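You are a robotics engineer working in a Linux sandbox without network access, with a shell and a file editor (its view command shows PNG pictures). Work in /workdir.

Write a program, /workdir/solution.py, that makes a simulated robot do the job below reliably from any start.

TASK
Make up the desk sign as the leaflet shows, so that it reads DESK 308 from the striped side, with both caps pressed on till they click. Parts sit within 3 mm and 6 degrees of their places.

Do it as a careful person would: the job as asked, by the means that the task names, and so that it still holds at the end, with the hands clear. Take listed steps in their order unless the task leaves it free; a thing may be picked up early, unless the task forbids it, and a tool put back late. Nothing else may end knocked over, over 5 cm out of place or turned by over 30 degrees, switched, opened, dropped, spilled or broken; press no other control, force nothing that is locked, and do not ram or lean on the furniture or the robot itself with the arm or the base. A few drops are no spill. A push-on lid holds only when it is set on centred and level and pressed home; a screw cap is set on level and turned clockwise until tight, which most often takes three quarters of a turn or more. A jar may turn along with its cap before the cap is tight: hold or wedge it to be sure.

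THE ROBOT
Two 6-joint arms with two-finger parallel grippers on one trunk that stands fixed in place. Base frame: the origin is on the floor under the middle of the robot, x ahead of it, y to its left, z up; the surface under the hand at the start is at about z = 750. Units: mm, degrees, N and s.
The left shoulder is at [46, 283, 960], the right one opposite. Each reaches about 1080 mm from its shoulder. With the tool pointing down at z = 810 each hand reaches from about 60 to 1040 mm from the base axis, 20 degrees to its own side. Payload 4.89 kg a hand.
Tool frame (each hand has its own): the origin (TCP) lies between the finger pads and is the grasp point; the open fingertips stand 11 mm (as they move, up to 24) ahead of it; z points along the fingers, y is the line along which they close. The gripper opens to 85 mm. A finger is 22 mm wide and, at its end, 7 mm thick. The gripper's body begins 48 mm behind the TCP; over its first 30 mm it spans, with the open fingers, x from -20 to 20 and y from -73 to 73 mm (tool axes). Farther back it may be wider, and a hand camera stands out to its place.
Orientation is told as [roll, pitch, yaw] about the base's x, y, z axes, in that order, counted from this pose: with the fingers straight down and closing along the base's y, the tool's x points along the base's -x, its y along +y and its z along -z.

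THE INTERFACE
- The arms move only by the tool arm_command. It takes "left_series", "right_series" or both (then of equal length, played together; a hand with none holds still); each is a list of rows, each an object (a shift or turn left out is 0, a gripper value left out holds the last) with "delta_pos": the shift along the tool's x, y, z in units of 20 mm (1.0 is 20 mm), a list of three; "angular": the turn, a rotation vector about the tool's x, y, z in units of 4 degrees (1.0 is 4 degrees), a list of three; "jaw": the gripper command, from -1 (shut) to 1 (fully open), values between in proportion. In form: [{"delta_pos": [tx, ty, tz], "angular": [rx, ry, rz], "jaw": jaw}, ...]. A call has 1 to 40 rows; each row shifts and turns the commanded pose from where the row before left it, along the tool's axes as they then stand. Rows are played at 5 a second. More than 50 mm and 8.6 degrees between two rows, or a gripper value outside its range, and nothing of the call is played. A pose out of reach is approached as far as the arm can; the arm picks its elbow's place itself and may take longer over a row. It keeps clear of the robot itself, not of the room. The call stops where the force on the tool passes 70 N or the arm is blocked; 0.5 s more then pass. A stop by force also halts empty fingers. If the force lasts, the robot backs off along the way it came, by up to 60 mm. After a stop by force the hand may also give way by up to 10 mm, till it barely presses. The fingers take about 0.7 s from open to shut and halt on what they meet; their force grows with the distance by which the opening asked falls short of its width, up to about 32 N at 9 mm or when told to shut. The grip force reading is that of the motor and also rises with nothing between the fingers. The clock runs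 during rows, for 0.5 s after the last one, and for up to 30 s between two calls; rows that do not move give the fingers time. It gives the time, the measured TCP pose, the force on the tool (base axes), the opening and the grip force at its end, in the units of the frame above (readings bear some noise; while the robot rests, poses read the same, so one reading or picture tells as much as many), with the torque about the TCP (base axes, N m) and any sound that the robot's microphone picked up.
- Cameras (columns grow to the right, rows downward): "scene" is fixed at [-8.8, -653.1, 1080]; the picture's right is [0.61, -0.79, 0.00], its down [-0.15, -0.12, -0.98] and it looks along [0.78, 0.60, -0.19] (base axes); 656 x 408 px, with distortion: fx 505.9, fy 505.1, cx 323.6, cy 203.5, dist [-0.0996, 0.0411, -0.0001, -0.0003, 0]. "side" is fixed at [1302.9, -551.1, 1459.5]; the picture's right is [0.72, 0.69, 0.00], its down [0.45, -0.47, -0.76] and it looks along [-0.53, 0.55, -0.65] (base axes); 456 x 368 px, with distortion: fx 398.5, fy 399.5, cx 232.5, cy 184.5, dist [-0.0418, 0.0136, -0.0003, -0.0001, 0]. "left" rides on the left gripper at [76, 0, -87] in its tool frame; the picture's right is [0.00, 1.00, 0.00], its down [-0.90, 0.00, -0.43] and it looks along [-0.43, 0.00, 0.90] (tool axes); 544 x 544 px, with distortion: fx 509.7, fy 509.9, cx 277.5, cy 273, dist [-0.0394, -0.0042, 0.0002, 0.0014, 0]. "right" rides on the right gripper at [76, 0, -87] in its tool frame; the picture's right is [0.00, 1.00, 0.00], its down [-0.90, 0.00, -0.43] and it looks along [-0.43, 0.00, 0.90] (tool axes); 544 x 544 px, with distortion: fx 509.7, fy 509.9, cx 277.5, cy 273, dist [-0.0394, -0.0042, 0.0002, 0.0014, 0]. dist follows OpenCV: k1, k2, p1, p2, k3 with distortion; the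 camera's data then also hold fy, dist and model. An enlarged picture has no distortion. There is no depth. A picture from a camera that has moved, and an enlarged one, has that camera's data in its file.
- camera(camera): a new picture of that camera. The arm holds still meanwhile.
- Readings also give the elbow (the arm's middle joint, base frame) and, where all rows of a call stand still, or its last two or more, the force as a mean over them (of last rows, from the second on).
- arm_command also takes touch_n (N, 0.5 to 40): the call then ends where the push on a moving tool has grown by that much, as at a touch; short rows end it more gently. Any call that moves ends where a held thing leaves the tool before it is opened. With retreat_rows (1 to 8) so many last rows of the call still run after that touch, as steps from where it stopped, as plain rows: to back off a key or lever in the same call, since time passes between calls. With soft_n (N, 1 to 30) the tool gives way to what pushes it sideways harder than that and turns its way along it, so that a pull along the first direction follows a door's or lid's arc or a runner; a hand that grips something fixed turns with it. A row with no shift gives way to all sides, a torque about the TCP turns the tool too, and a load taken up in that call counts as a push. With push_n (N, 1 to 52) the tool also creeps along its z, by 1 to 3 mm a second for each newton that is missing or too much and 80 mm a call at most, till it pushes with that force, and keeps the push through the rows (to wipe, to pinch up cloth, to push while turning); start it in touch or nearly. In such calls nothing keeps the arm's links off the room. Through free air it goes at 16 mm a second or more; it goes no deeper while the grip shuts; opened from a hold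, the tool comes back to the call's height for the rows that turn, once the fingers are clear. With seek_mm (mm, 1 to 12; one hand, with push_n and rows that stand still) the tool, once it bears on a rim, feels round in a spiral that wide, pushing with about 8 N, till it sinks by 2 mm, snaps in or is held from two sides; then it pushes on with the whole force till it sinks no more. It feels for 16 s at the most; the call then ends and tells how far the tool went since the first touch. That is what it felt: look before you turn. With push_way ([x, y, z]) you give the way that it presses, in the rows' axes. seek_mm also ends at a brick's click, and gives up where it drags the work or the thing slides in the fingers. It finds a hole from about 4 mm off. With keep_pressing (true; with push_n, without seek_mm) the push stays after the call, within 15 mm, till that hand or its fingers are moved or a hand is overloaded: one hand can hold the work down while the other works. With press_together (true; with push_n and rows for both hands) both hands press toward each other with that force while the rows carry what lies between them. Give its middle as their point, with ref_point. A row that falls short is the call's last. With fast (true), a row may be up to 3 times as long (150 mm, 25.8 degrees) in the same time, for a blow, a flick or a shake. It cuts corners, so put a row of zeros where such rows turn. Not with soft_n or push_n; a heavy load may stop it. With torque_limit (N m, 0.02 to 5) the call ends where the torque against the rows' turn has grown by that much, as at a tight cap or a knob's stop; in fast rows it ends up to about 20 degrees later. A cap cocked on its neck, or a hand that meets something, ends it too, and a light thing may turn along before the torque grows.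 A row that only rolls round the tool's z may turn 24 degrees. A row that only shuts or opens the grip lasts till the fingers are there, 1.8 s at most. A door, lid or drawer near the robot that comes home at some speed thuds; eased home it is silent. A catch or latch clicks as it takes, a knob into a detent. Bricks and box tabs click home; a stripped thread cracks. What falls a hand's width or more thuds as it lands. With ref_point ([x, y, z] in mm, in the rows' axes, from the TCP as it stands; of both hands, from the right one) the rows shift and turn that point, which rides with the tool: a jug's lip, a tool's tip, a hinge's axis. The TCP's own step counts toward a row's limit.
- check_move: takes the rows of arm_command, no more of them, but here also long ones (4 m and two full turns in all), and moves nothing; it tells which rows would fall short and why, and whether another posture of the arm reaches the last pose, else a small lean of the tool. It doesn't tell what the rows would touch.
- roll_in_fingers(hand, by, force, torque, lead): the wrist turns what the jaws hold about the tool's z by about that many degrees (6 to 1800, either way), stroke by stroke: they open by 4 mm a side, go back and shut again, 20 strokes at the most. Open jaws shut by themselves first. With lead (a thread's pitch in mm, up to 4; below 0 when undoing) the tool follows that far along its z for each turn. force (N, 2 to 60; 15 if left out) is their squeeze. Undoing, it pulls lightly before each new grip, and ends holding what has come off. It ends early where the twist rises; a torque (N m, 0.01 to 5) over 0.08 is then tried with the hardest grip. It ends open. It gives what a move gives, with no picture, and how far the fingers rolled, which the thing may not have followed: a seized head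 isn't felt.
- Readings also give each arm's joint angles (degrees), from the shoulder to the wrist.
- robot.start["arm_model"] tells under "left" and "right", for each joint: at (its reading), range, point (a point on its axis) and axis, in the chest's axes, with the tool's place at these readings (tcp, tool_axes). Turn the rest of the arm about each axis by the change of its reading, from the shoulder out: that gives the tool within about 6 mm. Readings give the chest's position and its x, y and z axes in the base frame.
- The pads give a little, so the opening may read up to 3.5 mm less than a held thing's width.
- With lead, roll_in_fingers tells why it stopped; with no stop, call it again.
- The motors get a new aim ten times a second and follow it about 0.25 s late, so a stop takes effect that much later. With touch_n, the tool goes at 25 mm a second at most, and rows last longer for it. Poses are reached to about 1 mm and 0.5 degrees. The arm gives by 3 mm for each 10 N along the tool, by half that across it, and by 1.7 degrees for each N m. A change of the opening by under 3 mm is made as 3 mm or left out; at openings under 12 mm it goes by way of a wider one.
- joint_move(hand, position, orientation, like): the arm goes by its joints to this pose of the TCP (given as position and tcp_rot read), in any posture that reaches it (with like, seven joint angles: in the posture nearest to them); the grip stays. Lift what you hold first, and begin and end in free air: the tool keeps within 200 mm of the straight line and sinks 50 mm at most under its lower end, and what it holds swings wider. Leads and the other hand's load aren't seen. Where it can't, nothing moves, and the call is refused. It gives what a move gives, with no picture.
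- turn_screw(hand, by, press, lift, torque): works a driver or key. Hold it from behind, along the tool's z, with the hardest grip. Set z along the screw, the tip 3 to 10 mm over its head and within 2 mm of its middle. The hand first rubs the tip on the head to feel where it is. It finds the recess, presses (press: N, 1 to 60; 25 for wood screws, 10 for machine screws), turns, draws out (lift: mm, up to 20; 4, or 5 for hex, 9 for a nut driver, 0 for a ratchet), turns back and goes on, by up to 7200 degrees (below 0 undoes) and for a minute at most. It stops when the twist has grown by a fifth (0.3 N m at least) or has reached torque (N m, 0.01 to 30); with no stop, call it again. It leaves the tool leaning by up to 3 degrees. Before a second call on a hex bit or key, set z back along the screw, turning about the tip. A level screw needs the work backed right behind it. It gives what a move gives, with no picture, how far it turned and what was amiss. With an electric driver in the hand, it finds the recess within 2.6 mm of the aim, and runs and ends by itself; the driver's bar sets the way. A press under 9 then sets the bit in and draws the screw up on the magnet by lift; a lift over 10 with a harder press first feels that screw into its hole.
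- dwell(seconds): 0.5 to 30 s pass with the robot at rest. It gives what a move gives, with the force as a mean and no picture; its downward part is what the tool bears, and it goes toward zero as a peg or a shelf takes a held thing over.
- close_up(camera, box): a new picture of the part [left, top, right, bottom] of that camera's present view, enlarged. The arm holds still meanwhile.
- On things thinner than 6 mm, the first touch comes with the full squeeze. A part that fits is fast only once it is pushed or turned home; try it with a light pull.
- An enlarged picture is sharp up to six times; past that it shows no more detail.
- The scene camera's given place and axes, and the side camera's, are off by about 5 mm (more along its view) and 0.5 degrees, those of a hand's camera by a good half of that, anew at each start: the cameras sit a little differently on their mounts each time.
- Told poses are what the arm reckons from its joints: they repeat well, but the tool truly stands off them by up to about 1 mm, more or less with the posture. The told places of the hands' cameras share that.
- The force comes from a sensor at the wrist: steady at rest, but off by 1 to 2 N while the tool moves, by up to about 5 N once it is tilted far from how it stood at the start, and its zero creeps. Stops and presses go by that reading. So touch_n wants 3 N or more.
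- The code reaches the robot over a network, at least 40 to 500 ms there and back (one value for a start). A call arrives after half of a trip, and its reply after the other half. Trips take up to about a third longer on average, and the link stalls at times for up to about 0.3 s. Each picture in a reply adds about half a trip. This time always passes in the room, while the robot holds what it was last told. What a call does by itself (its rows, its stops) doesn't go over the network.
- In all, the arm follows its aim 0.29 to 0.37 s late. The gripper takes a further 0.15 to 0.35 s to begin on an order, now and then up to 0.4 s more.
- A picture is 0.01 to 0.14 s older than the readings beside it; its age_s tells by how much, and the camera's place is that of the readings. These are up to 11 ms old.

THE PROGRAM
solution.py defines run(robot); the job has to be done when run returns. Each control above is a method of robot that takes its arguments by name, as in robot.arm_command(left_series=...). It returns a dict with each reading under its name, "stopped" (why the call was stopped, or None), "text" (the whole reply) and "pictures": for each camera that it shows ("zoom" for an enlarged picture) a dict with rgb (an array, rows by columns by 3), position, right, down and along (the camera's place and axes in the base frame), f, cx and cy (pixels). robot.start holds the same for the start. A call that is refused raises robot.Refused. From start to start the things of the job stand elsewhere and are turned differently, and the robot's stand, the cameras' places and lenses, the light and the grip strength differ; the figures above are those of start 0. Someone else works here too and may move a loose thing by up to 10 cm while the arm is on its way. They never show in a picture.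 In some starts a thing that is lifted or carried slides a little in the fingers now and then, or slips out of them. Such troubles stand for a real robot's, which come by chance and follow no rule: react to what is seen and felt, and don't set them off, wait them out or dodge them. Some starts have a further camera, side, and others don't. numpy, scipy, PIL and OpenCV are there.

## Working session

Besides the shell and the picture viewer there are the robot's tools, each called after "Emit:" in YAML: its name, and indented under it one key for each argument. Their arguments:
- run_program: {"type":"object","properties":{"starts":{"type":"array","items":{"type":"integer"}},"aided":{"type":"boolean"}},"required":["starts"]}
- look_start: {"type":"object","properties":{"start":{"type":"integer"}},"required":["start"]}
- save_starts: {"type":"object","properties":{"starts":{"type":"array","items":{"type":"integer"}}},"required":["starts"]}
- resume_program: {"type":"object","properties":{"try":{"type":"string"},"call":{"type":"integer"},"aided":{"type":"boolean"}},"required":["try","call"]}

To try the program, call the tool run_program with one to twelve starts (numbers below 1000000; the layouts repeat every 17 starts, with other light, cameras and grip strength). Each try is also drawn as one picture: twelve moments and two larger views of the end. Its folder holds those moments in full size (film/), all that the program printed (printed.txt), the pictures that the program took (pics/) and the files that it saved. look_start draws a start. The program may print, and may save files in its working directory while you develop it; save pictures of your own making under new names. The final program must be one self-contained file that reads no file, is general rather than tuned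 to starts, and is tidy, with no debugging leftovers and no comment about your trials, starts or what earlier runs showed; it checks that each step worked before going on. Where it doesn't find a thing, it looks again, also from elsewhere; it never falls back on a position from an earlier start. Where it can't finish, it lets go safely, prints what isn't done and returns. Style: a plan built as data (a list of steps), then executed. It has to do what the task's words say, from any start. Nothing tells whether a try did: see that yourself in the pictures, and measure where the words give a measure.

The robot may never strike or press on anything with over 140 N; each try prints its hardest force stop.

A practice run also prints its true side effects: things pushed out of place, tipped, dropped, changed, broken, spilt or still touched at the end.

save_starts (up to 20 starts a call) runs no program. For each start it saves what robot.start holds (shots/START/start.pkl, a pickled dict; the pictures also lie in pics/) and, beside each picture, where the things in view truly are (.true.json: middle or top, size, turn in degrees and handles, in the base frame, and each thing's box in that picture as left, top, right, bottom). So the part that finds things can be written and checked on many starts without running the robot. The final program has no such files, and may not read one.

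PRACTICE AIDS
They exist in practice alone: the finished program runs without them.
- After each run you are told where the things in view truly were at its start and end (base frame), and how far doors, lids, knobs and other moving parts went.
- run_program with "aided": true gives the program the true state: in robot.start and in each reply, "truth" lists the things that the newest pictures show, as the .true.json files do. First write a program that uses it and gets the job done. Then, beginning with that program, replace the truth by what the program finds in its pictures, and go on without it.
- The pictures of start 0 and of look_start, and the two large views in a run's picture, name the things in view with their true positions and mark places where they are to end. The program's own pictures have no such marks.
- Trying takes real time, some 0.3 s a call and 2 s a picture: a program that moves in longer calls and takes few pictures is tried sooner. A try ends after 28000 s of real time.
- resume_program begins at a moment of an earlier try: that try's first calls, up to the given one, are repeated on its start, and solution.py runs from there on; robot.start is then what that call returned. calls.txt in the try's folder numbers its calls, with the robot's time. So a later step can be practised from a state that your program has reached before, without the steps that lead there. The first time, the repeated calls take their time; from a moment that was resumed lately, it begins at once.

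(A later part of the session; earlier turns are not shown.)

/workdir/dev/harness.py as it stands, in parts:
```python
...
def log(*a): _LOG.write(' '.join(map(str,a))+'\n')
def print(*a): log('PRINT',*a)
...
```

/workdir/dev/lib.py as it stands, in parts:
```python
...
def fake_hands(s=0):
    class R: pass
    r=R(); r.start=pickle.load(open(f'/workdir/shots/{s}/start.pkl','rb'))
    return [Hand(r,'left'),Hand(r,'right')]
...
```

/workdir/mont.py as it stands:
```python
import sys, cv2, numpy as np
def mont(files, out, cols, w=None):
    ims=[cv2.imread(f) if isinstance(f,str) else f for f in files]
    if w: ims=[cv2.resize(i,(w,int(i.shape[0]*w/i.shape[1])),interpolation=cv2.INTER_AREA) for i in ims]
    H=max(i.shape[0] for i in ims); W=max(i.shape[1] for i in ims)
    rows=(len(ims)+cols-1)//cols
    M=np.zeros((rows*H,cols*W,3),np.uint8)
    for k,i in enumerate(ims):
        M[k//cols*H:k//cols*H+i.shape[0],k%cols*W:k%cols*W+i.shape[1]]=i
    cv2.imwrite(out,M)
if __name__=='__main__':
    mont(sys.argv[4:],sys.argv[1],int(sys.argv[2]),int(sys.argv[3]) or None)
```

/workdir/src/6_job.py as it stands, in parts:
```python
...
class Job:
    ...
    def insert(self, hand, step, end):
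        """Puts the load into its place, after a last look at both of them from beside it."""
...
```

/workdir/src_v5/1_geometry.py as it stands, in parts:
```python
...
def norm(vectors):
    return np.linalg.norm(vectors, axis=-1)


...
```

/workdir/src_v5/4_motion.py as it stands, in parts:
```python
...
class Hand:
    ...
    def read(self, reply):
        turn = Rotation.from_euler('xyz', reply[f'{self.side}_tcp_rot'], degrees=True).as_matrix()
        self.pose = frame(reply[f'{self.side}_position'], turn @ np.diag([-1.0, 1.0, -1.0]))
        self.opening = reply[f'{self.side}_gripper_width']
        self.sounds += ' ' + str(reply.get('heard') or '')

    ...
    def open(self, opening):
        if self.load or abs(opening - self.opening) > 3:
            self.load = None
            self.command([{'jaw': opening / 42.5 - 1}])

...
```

Emit:
run_program:
  starts: [112,115,116,117,118,119,120,121,122,123,124,125]
  aided: true

```text
start 112: the program ran to its end; ended at 803 s after 377 calls; force stops 0; side effects: none; picture: runs/032_start112/film.png
truly, at the start (base frame, mm): sign stand middle [709.0, 87.0, 795.0], turned 95.0 degrees; word tile middle [939.0, -255.0, 784.0], turned -51.0 degrees; number three tile middle [986.0, -313.0, 784.0], turned -51.0 degrees; number zero tile middle [915.0, 278.0, 784.0], turned -113.0 degrees; number eight tile middle [958.0, 379.0, 784.0], turned -113.0 degrees; top rail middle [795.0, 278.0, 757.0], turned -86.0 degrees; post cap middle [827.0, -105.0, 758.0], turned 162.0 degrees; post cap middle [726.0, -145.0, 758.0], turned -53.0 degrees; number six tile middle [892.0, -196.0, 784.0], turned -51.0 degrees; slotted block middle [939.0, -255.0, 759.0], turned -51.0 degrees; number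 five tile middle [936.0, 328.0, 784.0], turned -113.0 degrees; slotted block middle [936.0, 328.0, 759.0], turned -113.0 degrees
truly, at the end (base frame, mm): sign stand middle [709.0, 87.0, 795.0], turned 95.0 degrees; word tile middle [715.0, 29.0, 794.0], turned 95.0 degrees; number three tile middle [709.0, 91.0, 794.0], turned 95.0 degrees; number zero tile middle [705.0, 130.0, 794.0], turned 95.0 degrees; number eight tile middle [702.0, 168.0, 794.0], turned 95.0 degrees; top rail middle [709.0, 86.0, 825.0], turned -85.0 degrees; post cap middle [699.0, 196.0, 840.0], turned -163.0 degrees; post cap middle [719.0, -23.0, 840.0], turned -14.0 degrees

start 115: the program ran to its end; ended at 1116 s after 606 calls; force stops 0; side effects: none; picture: runs/032_start115/film.png
truly, at the start (base frame, mm): sign stand middle [890.0, -44.0, 795.0], turned 91.0 degrees; word tile middle [874.0, -367.0, 784.0], turned -94.0 degrees; number three tile middle [869.0, -442.0, 784.0], turned -94.0 degrees; number zero tile middle [835.0, 139.0, 784.0], turned -92.0 degrees; number eight tile middle [839.0, 249.0, 784.0], turned -92.0 degrees; top rail middle [683.0, -3.0, 757.0], turned -93.0 degrees; post cap middle [783.0, -117.0, 758.0], turned 51.0 degrees; post cap middle [774.0, 28.0, 758.0], turned -90.0 degrees; number five tile middle [837.0, 194.0, 784.0], turned -92.0 degrees; slotted block middle [837.0, 194.0, 759.0], turned -92.0 degrees; number six tile middle [879.0, -292.0, 784.0], turned -94.0 degrees; slotted block middle [874.0, -367.0, 759.0], turned -94.0 degrees
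truly, at the end (base frame, mm): sign stand middle [943.0, -109.0, 795.0], turned 91.0 degrees; word tile middle [944.0, -167.0, 794.0], turned 91.0 degrees; number three tile middle [943.0, -104.0, 794.0], turned 91.0 degrees; number zero tile middle [562.0, 78.0, 778.0], turned -30.0 degrees; number eight tile middle [840.0, 249.0, 784.0], turned -92.0 degrees; top rail middle [683.0, -3.0, 757.0], turned -93.0 degrees; post cap middle [783.0, -117.0, 758.0], turned 51.0 degrees; post cap middle [774.0, 28.0, 758.0], turned -90.0 degrees

start 116: the program ran to its end; ended at 623 s after 306 calls; force stops 0; side effects: none; picture: runs/032_start116/film.png
truly, at the start (base frame, mm): sign stand middle [852.0, 33.0, 795.0], turned 53.0 degrees; word tile middle [908.0, -292.0, 784.0], turned -94.0 degrees; number three tile middle [902.0, -367.0, 784.0], turned -94.0 degrees; number zero tile middle [809.0, 222.0, 784.0], turned -121.0 degrees; number eight tile middle [866.0, 316.0, 784.0], turned -121.0 degrees; top rail middle [638.0, 47.0, 757.0], turned 61.0 degrees; post cap middle [780.0, -132.0, 758.0], turned -90.0 degrees; post cap middle [936.0, -154.0, 758.0], turned 97.0 degrees; number six tile middle [914.0, -218.0, 784.0], turned -94.0 degrees; slotted block middle [908.0, -292.0, 759.0], turned -94.0 degrees; number five tile middle [838.0, 269.0, 784.0], turned -121.0 degrees; slotted block middle [838.0, 269.0, 759.0], turned -121.0 degrees
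truly, at the end (base frame, mm): sign stand middle [852.0, 33.0, 795.0], turned 53.0 degrees; word tile middle [816.0, -13.0, 794.0], turned 53.0 degrees; number three tile middle [855.0, 37.0, 794.0], turned 53.0 degrees; number zero tile middle [878.0, 68.0, 794.0], turned 53.0 degrees; number eight tile middle [901.0, 98.0, 794.0], turned 52.0 degrees; top rail middle [852.0, 33.0, 825.0], turned 53.0 degrees; post cap middle [785.0, -54.0, 840.0], turned -97.0 degrees; post cap middle [918.0, 121.0, 840.0], turned 145.0 degrees

start 117: the program ran to its end; ended at 951 s after 473 calls; force stops 0; side effects: none; picture: runs/032_start117/film.png
truly, at the start (base frame, mm): sign stand middle [869.0, -198.0, 795.0], turned -173.0 degrees; word tile middle [660.0, -345.0, 784.0], turned -93.0 degrees; number three tile middle [656.0, -420.0, 784.0], turned -93.0 degrees; number zero tile middle [876.0, 22.0, 784.0], turned -52.0 degrees; number eight tile middle [809.0, 109.0, 784.0], turned -52.0 degrees; top rail middle [632.0, -21.0, 757.0], turned 67.0 degrees; post cap middle [792.0, -52.0, 758.0], turned 134.0 degrees; post cap middle [768.0, -340.0, 758.0], turned -131.0 degrees; number six tile middle [663.0, -270.0, 784.0], turned -93.0 degrees; slotted block middle [660.0, -345.0, 759.0], turned -93.0 degrees; number five tile middle [843.0, 65.0, 784.0], turned -52.0 degrees; slotted block middle [843.0, 65.0, 759.0], turned -52.0 degrees
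truly, at the end (base frame, mm): sign stand middle [869.0, -198.0, 795.0], turned -173.0 degrees; word tile middle [927.0, -191.0, 794.0], turned -173.0 degrees; number three tile middle [864.0, -198.0, 794.0], turned -173.0 degrees; number zero tile middle [826.0, -203.0, 794.0], turned -173.0 degrees; number eight tile middle [788.0, -208.0, 794.0], turned -173.0 degrees; top rail middle [869.0, -198.0, 825.0], turned 7.0 degrees; post cap middle [760.0, -211.0, 840.0], turned 116.0 degrees; post cap middle [978.0, -184.0, 840.0], turned -118.0 degrees

start 118: the program ran to its end; ended at 912 s after 405 calls; force stops 0; side effects: none; picture: runs/032_start118/film.png
truly, at the start (base frame, mm): sign stand middle [676.0, 7.0, 795.0], turned 64.0 degrees; word tile middle [793.0, -310.0, 784.0], turned -55.0 degrees; number three tile middle [836.0, -371.0, 784.0], turned -55.0 degrees; number zero tile middle [878.0, 162.0, 784.0], turned -61.0 degrees; number eight tile middle [825.0, 258.0, 784.0], turned -61.0 degrees; top rail middle [955.0, 196.0, 757.0], turned 98.0 degrees; post cap middle [913.0, -224.0, 758.0], turned 89.0 degrees; post cap middle [864.0, -81.0, 758.0], turned 179.0 degrees; number six tile middle [750.0, -248.0, 784.0], turned -55.0 degrees; slotted block middle [793.0, -310.0, 759.0], turned -55.0 degrees; number five tile middle [852.0, 210.0, 784.0], turned -61.0 degrees; slotted block middle [852.0, 210.0, 759.0], turned -61.0 degrees
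truly, at the end (base frame, mm): sign stand middle [676.0, 7.0, 795.0], turned 64.0 degrees; word tile middle [651.0, -46.0, 794.0], turned 64.0 degrees; number three tile middle [678.0, 11.0, 794.0], turned 64.0 degrees; number zero tile middle [695.0, 46.0, 794.0], turned 64.0 degrees; number eight tile middle [712.0, 81.0, 794.0], turned 64.0 degrees; top rail middle [676.0, 7.0, 825.0], turned -116.0 degrees; post cap middle [724.0, 106.0, 840.0], turned 109.0 degrees; post cap middle [628.0, -92.0, 840.0], turned -177.0 degrees

start 119: the program ran to its end; ended at 655 s after 307 calls; force stops 0; side effects: none; picture: runs/032_start119/film.png
truly, at the start (base frame, mm): sign stand middle [661.0, 10.0, 795.0], turned -131.0 degrees; word tile middle [944.0, -288.0, 784.0], turned -101.0 degrees; number three tile middle [929.0, -361.0, 784.0], turned -101.0 degrees; number zero tile middle [834.0, 150.0, 784.0], turned -106.0 degrees; number eight tile middle [865.0, 256.0, 784.0], turned -106.0 degrees; top rail middle [705.0, -308.0, 757.0], turned 66.0 degrees; post cap middle [847.0, 0.0, 758.0], turned -76.0 degrees; post cap middle [820.0, -116.0, 758.0], turned -11.0 degrees; number five tile middle [850.0, 203.0, 784.0], turned -106.0 degrees; slotted block middle [850.0, 203.0, 759.0], turned -106.0 degrees
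truly, at the end (base frame, mm): sign stand middle [661.0, 11.0, 795.0], turned -131.0 degrees; word tile middle [699.0, 55.0, 794.0], turned -131.0 degrees; number three tile middle [658.0, 7.0, 794.0], turned -131.0 degrees; number zero tile middle [633.0, -22.0, 794.0], turned -131.0 degrees; number eight tile middle [608.0, -52.0, 794.0], turned -131.0 degrees; top rail middle [661.0, 11.0, 825.0], turned 49.0 degrees; post cap middle [589.0, -73.0, 840.0], turned -86.0 degrees; post cap middle [732.0, 94.0, 840.0], turned 9.0 degrees

start 120: the program ran to its end; ended at 729 s after 319 calls; force stops 0; side effects: none; picture: runs/032_start120/film.png
truly, at the start (base frame, mm): sign stand middle [527.0, -291.0, 795.0], turned -68.0 degrees; word tile middle [891.0, -411.0, 784.0], turned -104.0 degrees; number three tile middle [873.0, -484.0, 784.0], turned -104.0 degrees; number zero tile middle [630.0, 113.0, 784.0], turned -116.0 degrees; number eight tile middle [678.0, 212.0, 784.0], turned -116.0 degrees; top rail middle [795.0, 7.0, 757.0], turned -120.0 degrees; post cap middle [777.0, -195.0, 758.0], turned 0.0 degrees; post cap middle [843.0, -198.0, 758.0], turned 122.0 degrees; number five tile middle [654.0, 163.0, 784.0], turned -116.0 degrees; slotted block middle [654.0, 163.0, 759.0], turned -116.0 degrees
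truly, at the end (base frame, mm): sign stand middle [527.0, -291.0, 795.0], turned -68.0 degrees; word tile middle [505.0, -237.0, 794.0], turned -68.0 degrees; number three tile middle [529.0, -294.0, 794.0], turned -67.0 degrees; number zero tile middle [543.0, -331.0, 794.0], turned -68.0 degrees; number eight tile middle [558.0, -367.0, 794.0], turned -68.0 degrees; top rail middle [527.0, -291.0, 825.0], turned 112.0 degrees; post cap middle [485.0, -189.0, 840.0], turned 23.0 degrees; post cap middle [569.0, -392.0, 840.0], turned 115.0 degrees

start 121: the program ran to its end; ended at 1494 s after 574 calls; force stops 0; side effects: none; picture: runs/032_start121/film.png
truly, at the start (base frame, mm): sign stand middle [780.0, -69.0, 795.0], turned 46.0 degrees; word tile middle [910.0, -317.0, 784.0], turned -75.0 degrees; number three tile middle [929.0, -390.0, 784.0], turned -75.0 degrees; number zero tile middle [820.0, 181.0, 784.0], turned -105.0 degrees; number eight tile middle [849.0, 287.0, 784.0], turned -105.0 degrees; top rail middle [944.0, -42.0, 757.0], turned -92.0 degrees; post cap middle [783.0, -315.0, 758.0], turned 81.0 degrees; post cap middle [1097.0, -206.0, 758.0], turned -174.0 degrees; number five tile middle [835.0, 234.0, 784.0], turned -105.0 degrees; slotted block middle [835.0, 234.0, 759.0], turned -105.0 degrees; number six tile middle [890.0, -245.0, 784.0], turned -75.0 degrees; slotted block middle [910.0, -317.0, 759.0], turned -75.0 degrees
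truly, at the end (base frame, mm): sign stand middle [780.0, -69.0, 795.0], turned 46.0 degrees; word tile middle [740.0, -110.0, 794.0], turned 46.0 degrees; number three tile middle [783.0, -65.0, 794.0], turned 46.0 degrees; number zero tile middle [810.0, -38.0, 794.0], turned 46.0 degrees; number eight tile middle [837.0, -9.0, 794.0], turned 46.0 degrees; top rail middle [1019.0, -42.0, 757.0], turned -90.0 degrees; post cap middle [783.0, -315.0, 758.0], turned 81.0 degrees; post cap middle [1097.0, -206.0, 758.0], turned -174.0 degrees

start 122: the program ran to its end; ended at 800 s after 382 calls; force stops 0; side effects: none; picture: runs/032_start122/film.png
truly, at the start (base frame, mm): sign stand middle [844.0, -119.0, 795.0], turned -71.0 degrees; word tile middle [709.0, -394.0, 784.0], turned -92.0 degrees; number three tile middle [705.0, -469.0, 784.0], turned -92.0 degrees; number zero tile middle [830.0, 152.0, 784.0], turned -58.0 degrees; number eight tile middle [771.0, 245.0, 784.0], turned -58.0 degrees; top rail middle [646.0, -25.0, 757.0], turned -122.0 degrees; post cap middle [887.0, -282.0, 758.0], turned -146.0 degrees; post cap middle [547.0, -195.0, 758.0], turned -132.0 degrees; number six tile middle [712.0, -319.0, 784.0], turned -92.0 degrees; slotted block middle [709.0, -394.0, 759.0], turned -92.0 degrees; number five tile middle [801.0, 198.0, 784.0], turned -58.0 degrees; slotted block middle [801.0, 198.0, 759.0], turned -58.0 degrees
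truly, at the end (base frame, mm): sign stand middle [844.0, -119.0, 795.0], turned -71.0 degrees; word tile middle [825.0, -64.0, 794.0], turned -71.0 degrees; number three tile middle [845.0, -124.0, 794.0], turned -71.0 degrees; number zero tile middle [858.0, -160.0, 794.0], turned -72.0 degrees; number eight tile middle [870.0, -197.0, 794.0], turned -71.0 degrees; top rail middle [844.0, -119.0, 825.0], turned 109.0 degrees; post cap middle [809.0, -15.0, 840.0], turned -159.0 degrees; post cap middle [879.0, -223.0, 840.0], turned -84.0 degrees

start 123: the program ran to its end; ended at 1097 s after 444 calls; force stops 0; side effects: none; picture: runs/032_start123/film.png
truly, at the start (base frame, mm): sign stand middle [891.0, 24.0, 795.0], turned 110.0 degrees; word tile middle [932.0, -282.0, 784.0], turned -107.0 degrees; number three tile middle [910.0, -353.0, 784.0], turned -107.0 degrees; number zero tile middle [893.0, 223.0, 784.0], turned -77.0 degrees; number eight tile middle [869.0, 330.0, 784.0], turned -77.0 degrees; top rail middle [688.0, 16.0, 757.0], turned -111.0 degrees; post cap middle [800.0, -341.0, 758.0], turned -28.0 degrees; post cap middle [728.0, -132.0, 758.0], turned 118.0 degrees; number five tile middle [881.0, 276.0, 784.0], turned -77.0 degrees; slotted block middle [881.0, 276.0, 759.0], turned -77.0 degrees; slotted block middle [932.0, -282.0, 759.0], turned -107.0 degrees; number six tile middle [954.0, -210.0, 784.0], turned -107.0 degrees; desk sign leaflet middle [1099.0, 288.0, 883.0], turned -92.0 degrees
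truly, at the end (base frame, mm): sign stand middle [891.0, 24.0, 795.0], turned 110.0 degrees; word tile middle [911.0, -31.0, 794.0], turned 110.0 degrees; number three tile middle [890.0, 28.0, 794.0], turned 110.0 degrees; number zero tile middle [877.0, 64.0, 794.0], turned 110.0 degrees; number eight tile middle [863.0, 101.0, 794.0], turned 110.0 degrees; top rail middle [891.0, 24.0, 825.0], turned -70.0 degrees; post cap middle [854.0, 127.0, 840.0], turned -8.0 degrees; post cap middle [929.0, -79.0, 840.0], turned 137.0 degrees

start 124: the program ran to its end; ended at 647 s after 289 calls; force stops 0; side effects: none; picture: runs/032_start124/film.png
truly, at the start (base frame, mm): sign stand middle [846.0, 34.0, 795.0], turned -1.0 degrees; word tile middle [854.0, -263.0, 784.0], turned -74.0 degrees; number three tile middle [875.0, -335.0, 784.0], turned -74.0 degrees; number zero tile middle [708.0, 206.0, 784.0], turned -122.0 degrees; number eight tile middle [766.0, 300.0, 784.0], turned -122.0 degrees; top rail middle [769.0, -57.0, 757.0], turned 2.0 degrees; post cap middle [942.0, -179.0, 758.0], turned 71.0 degrees; post cap middle [776.0, -294.0, 758.0], turned 74.0 degrees; number five tile middle [737.0, 253.0, 784.0], turned -122.0 degrees; slotted block middle [737.0, 253.0, 759.0], turned -122.0 degrees; number six tile middle [833.0, -191.0, 784.0], turned -74.0 degrees; slotted block middle [854.0, -263.0, 759.0], turned -74.0 degrees
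truly, at the end (base frame, mm): sign stand middle [846.0, 34.0, 795.0], turned -1.0 degrees; word tile middle [788.0, 35.0, 794.0], turned -1.0 degrees; number three tile middle [850.0, 34.0, 794.0], turned -1.0 degrees; number zero tile middle [890.0, 33.0, 794.0], turned -1.0 degrees; number eight tile middle [928.0, 32.0, 794.0], turned -1.0 degrees; top rail middle [846.0, 34.0, 825.0], turned -1.0 degrees; post cap middle [736.0, 36.0, 840.0], turned 100.0 degrees; post cap middle [956.0, 32.0, 840.0], turned 103.0 degrees

start 125: the program ran to its end; ended at 572 s after 289 calls; force stops 0; side effects: none; picture: runs/032_start125/film.png
truly, at the start (base frame, mm): sign stand middle [651.0, 33.0, 795.0], turned 120.0 degrees; word tile middle [806.0, -273.0, 784.0], turned -75.0 degrees; number three tile middle [825.0, -345.0, 784.0], turned -75.0 degrees; number zero tile middle [880.0, 147.0, 784.0], turned -103.0 degrees; number eight tile middle [904.0, 254.0, 784.0], turned -103.0 degrees; top rail middle [810.0, 302.0, 757.0], turned -96.0 degrees; post cap middle [687.0, -337.0, 758.0], turned 82.0 degrees; post cap middle [662.0, -170.0, 758.0], turned -131.0 degrees; number six tile middle [787.0, -200.0, 784.0], turned -75.0 degrees; slotted block middle [806.0, -273.0, 759.0], turned -75.0 degrees; number five tile middle [892.0, 201.0, 784.0], turned -103.0 degrees
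truly, at the end (base frame, mm): sign stand middle [651.0, 33.0, 795.0], turned 120.0 degrees; word tile middle [680.0, -18.0, 794.0], turned 120.0 degrees; number three tile middle [648.0, 36.0, 794.0], turned 120.0 degrees; number zero tile middle [629.0, 70.0, 794.0], turned 120.0 degrees; number eight tile middle [610.0, 104.0, 794.0], turned 120.0 degrees; top rail middle [651.0, 33.0, 825.0], turned 120.0 degrees; post cap middle [596.0, 128.0, 840.0], turned 111.0 degrees; post cap middle [705.0, -63.0, 840.0], turned -132.0 degrees
```

```bash
cd /workdir && for s in 112 115 121; do mkdir -p keep/032_start$s; cp runs/032_start$s/pics/*zoom* keep/032_start$s/; done; dev/nt 032 | cut -c1-900 | grep -v '^$'
```

```text
== 112
456s grasp cap did not come between fingers|END 803.0s undone 0|
== 115
61s survey stand was not seen clearly|297s set_down|334s set_down|373s set_down|409s set_down|445s set_down|523s hand_over|602s set_down|639s set_down|675s set_down|712s set_down|748s set_down|784s set_down|821s set_down|858s set_down|894s set_down|930s set_down|966s set_down|1002s set_down|1038s set_down|1075s set_down|1112s set_down|END 1115.8s undone 5|
== 116
END 623.2s undone 0|
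== 117
342s set_down|453s set_down|591s grasp cap did not come between fingers|END 951.4s undone 0|
== 118
654s grasp cap did not come between fingers|END 912.0s undone 0|
== 119
END 654.7s undone 0|
== 120
201s inspect stand is not where it was|END 729.2s undone 0|
== 121
458s grasp rail did not come between fingers|597s drag|610s advance rail is not where it was|743s drag|756s advance rail was not found|897s drag|910s advance rail was not found|1039s drag|1052s advance rail was not found|1183s drag|1196s advance rail was not found|1331s drag|1344s advance rail was not found|1475s drag|1488s advance rail was not found|END 1494.2s undone 3|
== 122
289s set_down|592s insert cap slipped out of fingers|715s set_down|END 799.5s undone 0|
== 123
198s set_down|339s set_down|460s insert 3 does not go in|473s set_down|END 1096.4s undone 0|
== 124
END 646.6s undone 0|
== 125
END 571.9s undone 0|
```

```bash
cd /workdir && grep -n -E "^(>>|<<|NOTE|PRINT)|TRUE|thing" runs/032_start121/log.txt | awk -F: '$1>330' | cut -c1-190 | sed -n 1,62p
```

```text
332:<< inspect True cpu 0.3
333:<< advance  cpu 1.3
334:>> advance the 8 tile in its slot
335:>> examine <DIGIT 8 [848.7 287.1 784. ][-105.4    0.     0. ]>
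343:<< examine True <DIGIT 8 [849.1 286.8 784. ][-105.4   -0.    -0. ]> cpu 0.3
344:>> pick move(left grip [-0.   0.  13.4][180.   0. 180.] to [837.1  -9.3 794. ][46.1  0.   0. ]) <DIGIT 8 [849.1 286.8 784. ][-105.4   -0.    -0. ]>
345:>> grasp move(left grip [-0.   0.  13.4][180.   0. 180.] to [837.1  -9.3 794. ][46.1  0.   0. ]) <DIGIT 8 [849.1 286.8 784. ][-105.4   -0.    -0. ]> 
356:      TRUE number eight tile (849.0, 287.0, 784.0) -106.0 0
357:<< grasp  cpu 0.2
359:      TRUE number eight tile (849.0, 287.0, 814.0) -106.0 0
360:<< pick  cpu 0.2
361:>> insert left the 8 tile in its slot [837.1  -9.3 794. ][46.1  0.   0. ]
363:      TRUE number eight tile (841.0, -28.0, 883.0) 46.0 0
364:      TRUE number eight tile (841.0, -27.0, 883.0) 46.0 0
382:      TRUE number eight tile (837.0, -9.0, 883.0) 46.0 0
383:>> lower left [837.2  -9.2 807.5][-134.     0.1 -180. ] 11
385:      TRUE number eight tile (837.0, -9.0, 808.0) 46.0 0
387:      TRUE number eight tile (837.0, -9.0, 794.0) 46.0 0
389:<< lower  cpu 0.0
391:      TRUE number zero tile (810.0, -38.0, 794.0) 46.0 1
392:      TRUE number eight tile (837.0, -10.0, 794.0) 46.0 0
394:<< insert  cpu 0.5
395:>> inspect the 8 tile in its slot 
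403:<< inspect True cpu 0.3
404:<< advance  cpu 1.4
405:>> advance the top rail on the posts
406:>> examine <RAIL rail [943.2 -40.6 757.1][88.  0.  0.]>
417:<< examine True <RAIL rail [944.1 -41.4 757. ][88.3 -0.   0. ]> cpu 0.6
418:>> pick move(right grip [-5.1  0.  20.8][180.  30. 180.] to [780.  -68.3 825. ][46.1  0.   0. ]) <RAIL rail [944.1 -41.4 757. ][88.3 -0.   0. ]>
419:>> grasp move(right grip [-5.1  0.  20.8][180.  30. 180.] to [780.  -68.3 825. ][46.1  0.   0. ]) <RAIL rail [944.1 -41.4 757. ][88.3 -0.   0. ]> 
425:      TRUE top rail (1017.0, -40.0, 757.0) -90.0 0
431:NOTE TROUBLE in grasp the rail did not come between the fingers
432:PRINT the top rail on the posts: the rail did not come between the fingers
433:>> unload
434:<< unload  cpu 0.0
435:>> survey
497:<< survey  cpu 29.1
498:   thing < leaflet [1120.4  245.   883. ][-90.   0. -25.]> [230.3  78.  151. ]
499:   thing < block [ 909.2 -315.7  750. ][105.   0.   0.]> [105.  24.   9.]
500:   thing <DIGIT 6 [ 889.8 -243.3  784. ][-75.   0.   0.]> [18.   2.5 28. ]
501:   thing < block [833.9 234.3 750. ][74.8  0.   0. ]> [85. 24.  9.]
502:   thing <DIGIT 5 [833.9 234.3 784. ][-105.2    0.     0. ]> [18.   2.5 28. ]
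503:   thing <RAIL rail [1016.1  -37.8  757.3][90.1  0.   0. ]> [118.   8.   7.]
504:   thing <CAP cap [1096.8 -203.4  757.8][0. 0. 0.]> [7.8 7.8 7.8]
505:   thing <CAP cap [ 783.5 -313.9  757.8][0. 0. 0.]> [7.8 7.8 7.8]
508:>> inspect the top rail on the posts 
517:<< inspect False cpu 0.5
518:>> advance the top rail on the posts
519:>> examine <RAIL rail [1016.1  -37.8  757.3][90.1  0.   0. ]>
529:<< examine True <RAIL rail [1016.9  -38.9  757. ][90.3 -0.  -0. ]> cpu 0.6
530:>> drag <RAIL rail [1016.9  -38.9  757. ][90.3 -0.  -0. ]>
537:<< drag  cpu 1.5
538:NOTE drag
539:<< advance  cpu 4.0
540:>> advance the top rail on the posts
541:>> examine <RAIL rail [961.5 -61.9 757. ][90.3 -0.  -0. ]>
551:<< examine False <RAIL rail [961.5 -61.9 757. ][90.3 -0.  -0. ]> cpu 0.5
552:NOTE TROUBLE in advance the rail is not where it was
553:PRINT the top rail on the posts: the rail is not where it was
554:>> unload
555:<< unload  cpu 0.0
556:>> survey
```

View /workdir/runs/032_start121/film.png

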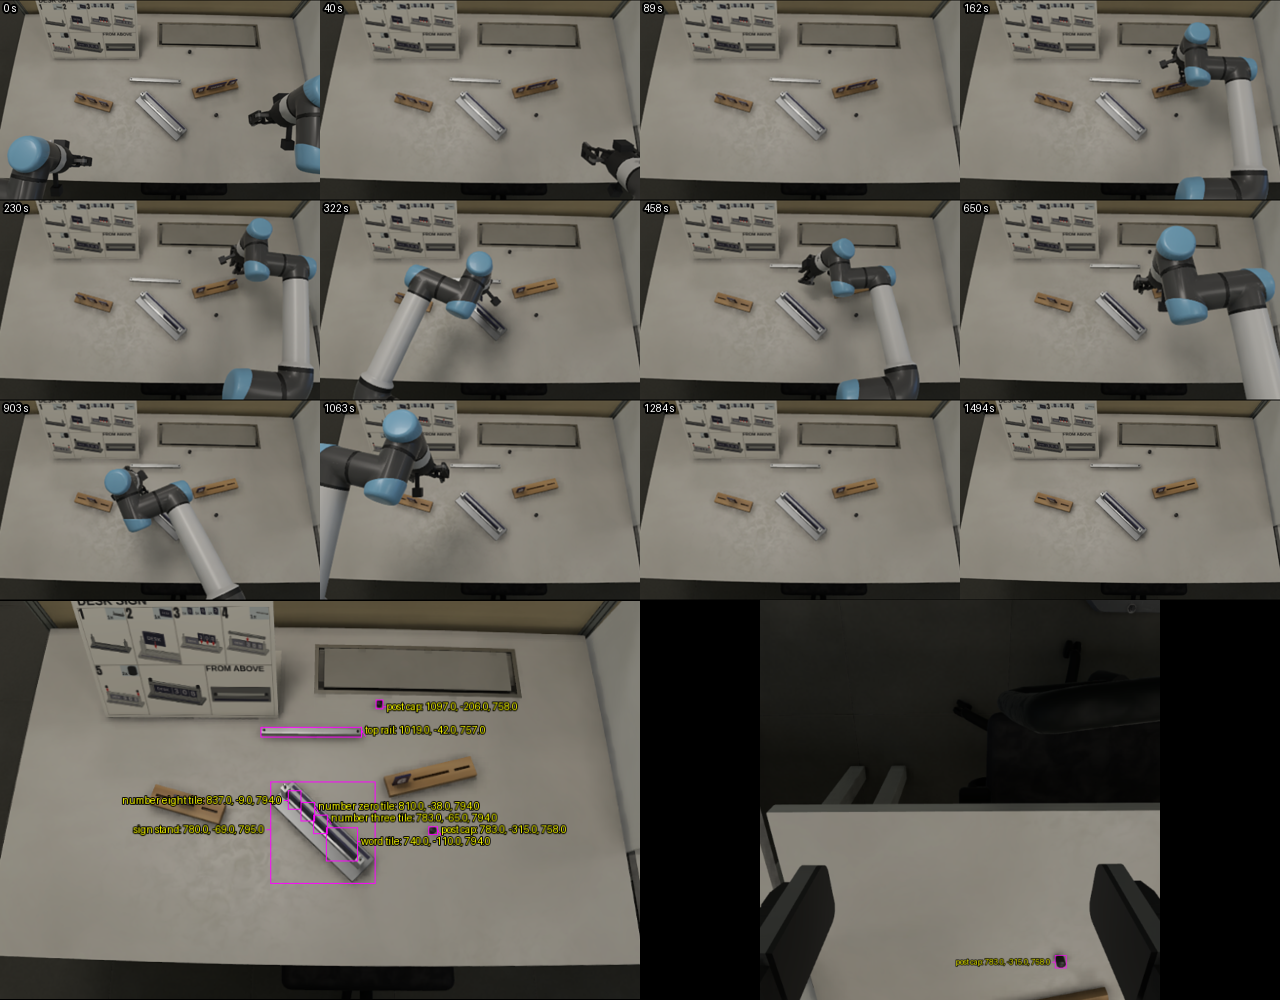

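```bash
cd /workdir && sed -n 530,537p runs/032_start121/log.txt | cut -c1-200; grep -A7 ">> drag" runs/032_start121/log.txt | sed -n 10,17p | cut -c1-200; echo; grep -E "^(>> (pick|set_down|insert|hand_over|show|grasp)|NOTE T|PRINT|<< hand)" runs/032_start115/log.txt | grep -v ">> pick" | cut -c1-175 | sed -n 1,26p
```

```text
>> drag <RAIL rail [1016.9  -38.9  757. ][90.3 -0.  -0. ]>
    #229 t584.0 r n6   [1005.0, -42.7, 879.4] [0.4, -32.8, 21.6] F [0.1, -1.4, 0.3] w 85.1 0.0  
    #230 t586.5 r n1  -1 [1005.1, -42.9, 879.6] [0.4, -32.8, 21.6] F [0.0, -1.2, 0.6] w 0.0 25.0  
    #231 t589.4 r n9   [1004.8, -43.7, 801.6] [-0.4, -33.0, 22.0] F [0.6, -1.2, 0.5] w 0.0 25.2  
    #232 t592.1 r n14 {'touch_n': 4}  [1005.0, -43.9, 790.8] [-0.4, -33.0, 22.0] F [1.6, -0.9, 1.6] w 0.0 25.2 stopped in row 9 (right hand): the force on the tool changed by as muc 
    #233 t595.5 r n12 {'push_n': 4}  [949.6, -67.3, 776.6] [-0.4, -33.2, 22.0] F [1.7, -0.2, 1.1] w 0.0 25.4  
    #234 t597.4 r n4   [949.2, -67.8, 805.8] [-0.4, -33.0, 22.0] F [0.8, -1.0, -0.4] w 0.0 24.5  
<< drag  cpu 1.5
>> drag <RAIL rail [1017.   -39.3  757. ][90.2 -0.   0. ]>
    #284 t729.7 r n6   [1004.7, -43.7, 880.0] [0.0, -33.0, 21.8] F [0.2, -1.1, 0.4] w 85.1 0.1  
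    #285 t732.4 r n1  -1 [1004.7, -43.6, 880.1] [0.0, -33.0, 21.8] F [0.5, -0.8, 0.4] w 0.0 25.0  
    #286 t735.3 r n9   [1005.0, -43.5, 801.9] [0.0, -33.0, 21.8] F [1.1, -1.1, 0.4] w 0.0 24.6  
    #287 t738.0 r n14 {'touch_n': 4}  [1005.1, -43.6, 790.6] [0.0, -33.0, 21.8] F [1.0, -0.5, 1.4] w 0.0 24.9 stopped in row 9 (right hand): the force on the tool changed by as muc 
      TRUE top rail (1018.0, -40.0, 757.0) -90.0 0
    #288 t741.6 r n12 {'push_n': 4}  [949.6, -66.9, 776.6] [0.0, -33.2, 21.8] F [2.2, 0.3, 2.1] w 0.0 24.9  
      TRUE top rail (1018.0, -42.0, 757.0) -90.0 0

NOTE TROUBLE in survey the stand was not seen clearly
PRINT the DESK tile in its slot: the stand was not seen clearly
>> grasp move(right grip [-2.3  0.  13.1][180.  10. 180.] to [ 944.4 -167.1  794. ][90.8  0.   0. ]) <WORD DESK [ 874.3 -366.5  784. ][-93.6  -0.    0. ]> 
>> insert right the DESK tile in its slot [ 944.4 -167.1  794. ][90.8  0.   0. ]
>> grasp move(right grip [-0.   0.  13.4][180.   0. 180.] to [ 722. -242.  778.][0. 0. 0.]) <DIGIT 3 [ 868.9 -441.4  784. ][-93.8  -0.   -0. ]> 
>> set_down right [ 722. -242.  778.][0. 0. 0.]
>> grasp move(right grip [-0.   0.  13.4][180.   0. 180.] to [ 706. -242.  778.][0. 0. 0.]) <DIGIT 3 [ 721.8 -241.1  778. ][ 0.2 -0.   0. ]> 
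>> set_down right [ 706. -242.  778.][0. 0. 0.]
>> grasp move(right grip [-0.   0.  13.4][180.   0. 180.] to [562.  -2. 778.][30.  0.  0.]) <DIGIT 3 [ 706. -242.  778.][-0.2 -0.   0. ]> 
>> set_down right [562.  -2. 778.][30.  0.  0.]
>> grasp move(right grip [-0.   0.  13.4][180.   0. 180.] to [562.  -2. 778.][30.  0.  0.]) <DIGIT 3 [561.6  -3.  778. ][30.3 -0.   0. ]> 
>> set_down right [562.  -2. 778.][30.  0.  0.]
>> grasp move(right grip [-0.   0.  13.4][180.   0. 180.] to [562.  -2. 778.][30.  0.  0.]) <DIGIT 3 [562.2  -3.2 778. ][30.2  0.   0. ]> 
>> set_down right [562.  -2. 778.][30.  0.  0.]
>> grasp move(left grip [  0.  -21.7   0. ][-90. -90.   0.] to False) <DIGIT 3 [547.8  24.3 752.5][ 30.2   0.  -90. ]> 
>> hand_over left the 3 tile in its slot
>> show left right
>> grasp move(right grip [-7.4  0.  28. ][  0. -35. 180.] to [ 943.5 -104.3  794. ][90.8  0.   0. ]) <DIGIT 3 [599.7 -14.6 925.1][-180.     0.2  -45.4]> 
<< hand_over move(right grip [-7.4  0.  28. ][  0. -35. 180.] to [ 943.5 -104.3  794. ][90.8  0.   0. ]) cpu 1.2
>> insert right the 3 tile in its slot [ 943.5 -104.3  794. ][90.8  0.   0. ]
>> grasp move(left grip [-0.   0.  13.4][180.   0. 180.] to [562.  78. 778.][-30.   0.   0.]) <DIGIT 0 [834.9 139.5 784. ][-92.1   0.   -0. ]> 
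>> set_down left [562.  78. 778.][-30.   0.   0.]
>> grasp move(left grip [-0.   0.  13.4][180.   0. 180.] to [562.  78. 778.][-30.   0.   0.]) <DIGIT 0 [563.1  78.8 778. ][-30.2  -0.   -0. ]> 
>> set_down left [562.  78. 778.][-30.   0.   0.]
>> grasp move(left grip [-0.   0.  13.4][180.   0. 180.] to [562.  78. 778.][-30.   0.   0.]) <DIGIT 0 [561.5  77.7 778. ][-30.3  -0.    0. ]> 
>> set_down left [562.  78. 778.][-30.   0.   0.]
```

```bash
cd /workdir/dev && ls /workdir/shots | tr '\n' ' '; ls *.py | tr '\n' ' '; echo; grep -l "drag" ../runs/*/notes.txt | tr '\n' ' '; echo; cat > t41.py <<'E'
from lib import *
import re
seen=set(); n=0
for d in sorted(glob.glob('/workdir/runs/0[123]*_start*')):
    s=int(d.split('start')[-1])
    if not os.path.exists(d+'/log.txt') or s in seen: continue
    L=open(d+'/log.txt').read().split('\n')
    if not any('TRUE sign' in l for l in L) or sum('>> insert' in l for l in L)<7: continue
    seen.add(s); last={}; hand=None; picked=set(); caps=[]; t=0; hold=False
    for l in L:
        if m:=re.match(r'\s+#\d+ t(\S+) . n\d+.*?\[([^\]]*)\].* w (\S+)',l): hand=np.array(eval(m[2])); t=float(m[1]); hold=float(m[3])<17.5 or hold
        if l.startswith('>> advance'): hold=False
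        if m:=re.match(r'\s+TRUE (.*) \((.*)\) (\S+)',l):
            p=np.array(eval(m[2])); k=m[1]; H=last.setdefault(k,[])
            if H and t>0 and not hold and k not in('slotted block','desk sign leaflet'):
                q=min(H[:2] if 'cap' in k else H[:1],key=lambda q:norm(p-q))
                if 25<norm(p-q)<110 and abs(p[2]-q[2])<1.5 and min(norm(p-h) for h in H)>10 and k not in picked: print(s,s%17,t,k,q[:2],(p-q)[:2],'hand',norm(hand-q).round()); picked.add(k)
            H.append(p)
print(len(seen))
E
python3 t41.py; python3 - <<'E'
import sys; sys.path.insert(0,'/workdir/dev')
from lib import *
for s in sorted(map(int,os.listdir('/workdir/shots'))):
    if s%17 in (2,13) : h=fake_hands(s); print(s,s%17,h[1].arm.base,h[1].arm.upper+h[1].arm.fore,h[1].arm.tool)
E
```

```text
0 1 10 11 12 13 14 15 16 2 3 4 5 6 7 8 9 base0.py e1.py e2.py e3.py e4.py e5.py e6.py e7.py e8.py e9.py ed.py handshape.py harness.py lib.py m2.py m3.py meas.py ortho.py p_survey.py showfit.py smoke.py t1.py t10.py t11.py t12.py t13.py t14.py t15.py t16.py t17.py t18.py t19.py t2.py t20.py t21.py t22.py t23.py t24.py t25.py t26.py t27.py t28.py t29.py t3.py t30.py t31.py t4.py t40.py t5.py t6.py t7.py t8.py t9.py verify.py x_drop.py x_insert.py x_jam.py x_rail.py 
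../runs/022_start30/notes.txt ../runs/022_start31/notes.txt ../runs/022_start35/notes.txt ../runs/024_start52/notes.txt ../runs/026_start62/notes.txt ../runs/026_start73/notes.txt ../runs/026_start75/notes.txt ../runs/026_start78/notes.txt ../runs/027_start85/notes.txt ../runs/028_start79/notes.txt ../runs/028_start81/notes.txt ../runs/028_start82/notes.txt ../runs/032_start121/notes.txt 
19 2 463.8 post cap [ 783. -315.] [-48.  23.] hand 18.0
25 8 3.1 post cap [ 789. -410.] [50. 60.] hand 596.0
27 10 2.7 post cap [ 827. -106.] [-101.  -39.] hand 726.0
28 11 2.7 post cap [ 750. -340.] [ 42. -84.] hand 579.0
28 11 730.2 number eight tile [859. 264.] [-59. -16.] hand 67.0
33 16 62.8 sign stand [676.   7.] [-58.   6.] hand 140.0
35 1 2.4 post cap [ 777. -195.] [66. -3.] hand 648.0
38 4 1359.8 top rail [688.  16.] [56. 63.] hand 57.0
52 1 2.6 post cap [ 777. -195.] [66. -3.] hand 649.0
52 1 1037.6 number zero tile [630. 113.] [-45. -54.] hand 74.0
59 8 2.6 post cap [ 789. -410.] [50. 60.] hand 596.0
61 10 3.1 post cap [ 827. -106.] [-101.  -39.] hand 727.0
62 11 3.0 post cap [ 750. -340.] [ 42. -84.] hand 579.0
78 10 3.2 post cap [ 827. -106.] [-101.  -39.] hand 726.0
79 11 3.3 post cap [ 750. -340.] [ 42. -84.] hand 579.0
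86 1 2.7 post cap [ 777. -195.] [66. -3.] hand 649.0
100 15 59.9 sign stand [ 869. -198.] [-54.  34.] hand 141.0
91 6 459.4 top rail [810. 301.] [-80.  56.] hand 73.0
93 8 3.0 post cap [ 789. -410.] [50. 60.] hand 596.0
95 10 3.1 post cap [ 827. -106.] [-101.  -39.] hand 727.0
96 11 2.9 post cap [ 750. -340.] [ 42. -84.] hand 579.0
97 12 745.6 top rail [667.  88.] [-9. 73.] hand 18.0
112 10 3.5 post cap [ 827. -105.] [-101.  -40.] hand 726.0
117 15 587.9 post cap [792. -52.] [14. 69.] hand 20.0
120 1 2.1 post cap [ 777. -195.] [66. -3.] hand 649.0
64
2 2 [  60.  -420.1  960. ] 817.0336620922159 242.07027
13 13 [  60.  -419.9  960.1] 816.9538858070387 242.02299
```

Emit:
save_starts:
  starts: [115,121,123]

```text
shots/115: start.pkl, pics/000_scene.true.json, pics/000_right.true.json, pics/000_left.true.json, pics/000_side.true.json
shots/121: start.pkl, pics/000_scene.true.json, pics/000_right.true.json, pics/000_left.true.json, pics/000_side.true.json
shots/123: start.pkl, pics/000_scene.true.json, pics/000_right.true.json, pics/000_left.true.json, pics/000_side.true.json
```

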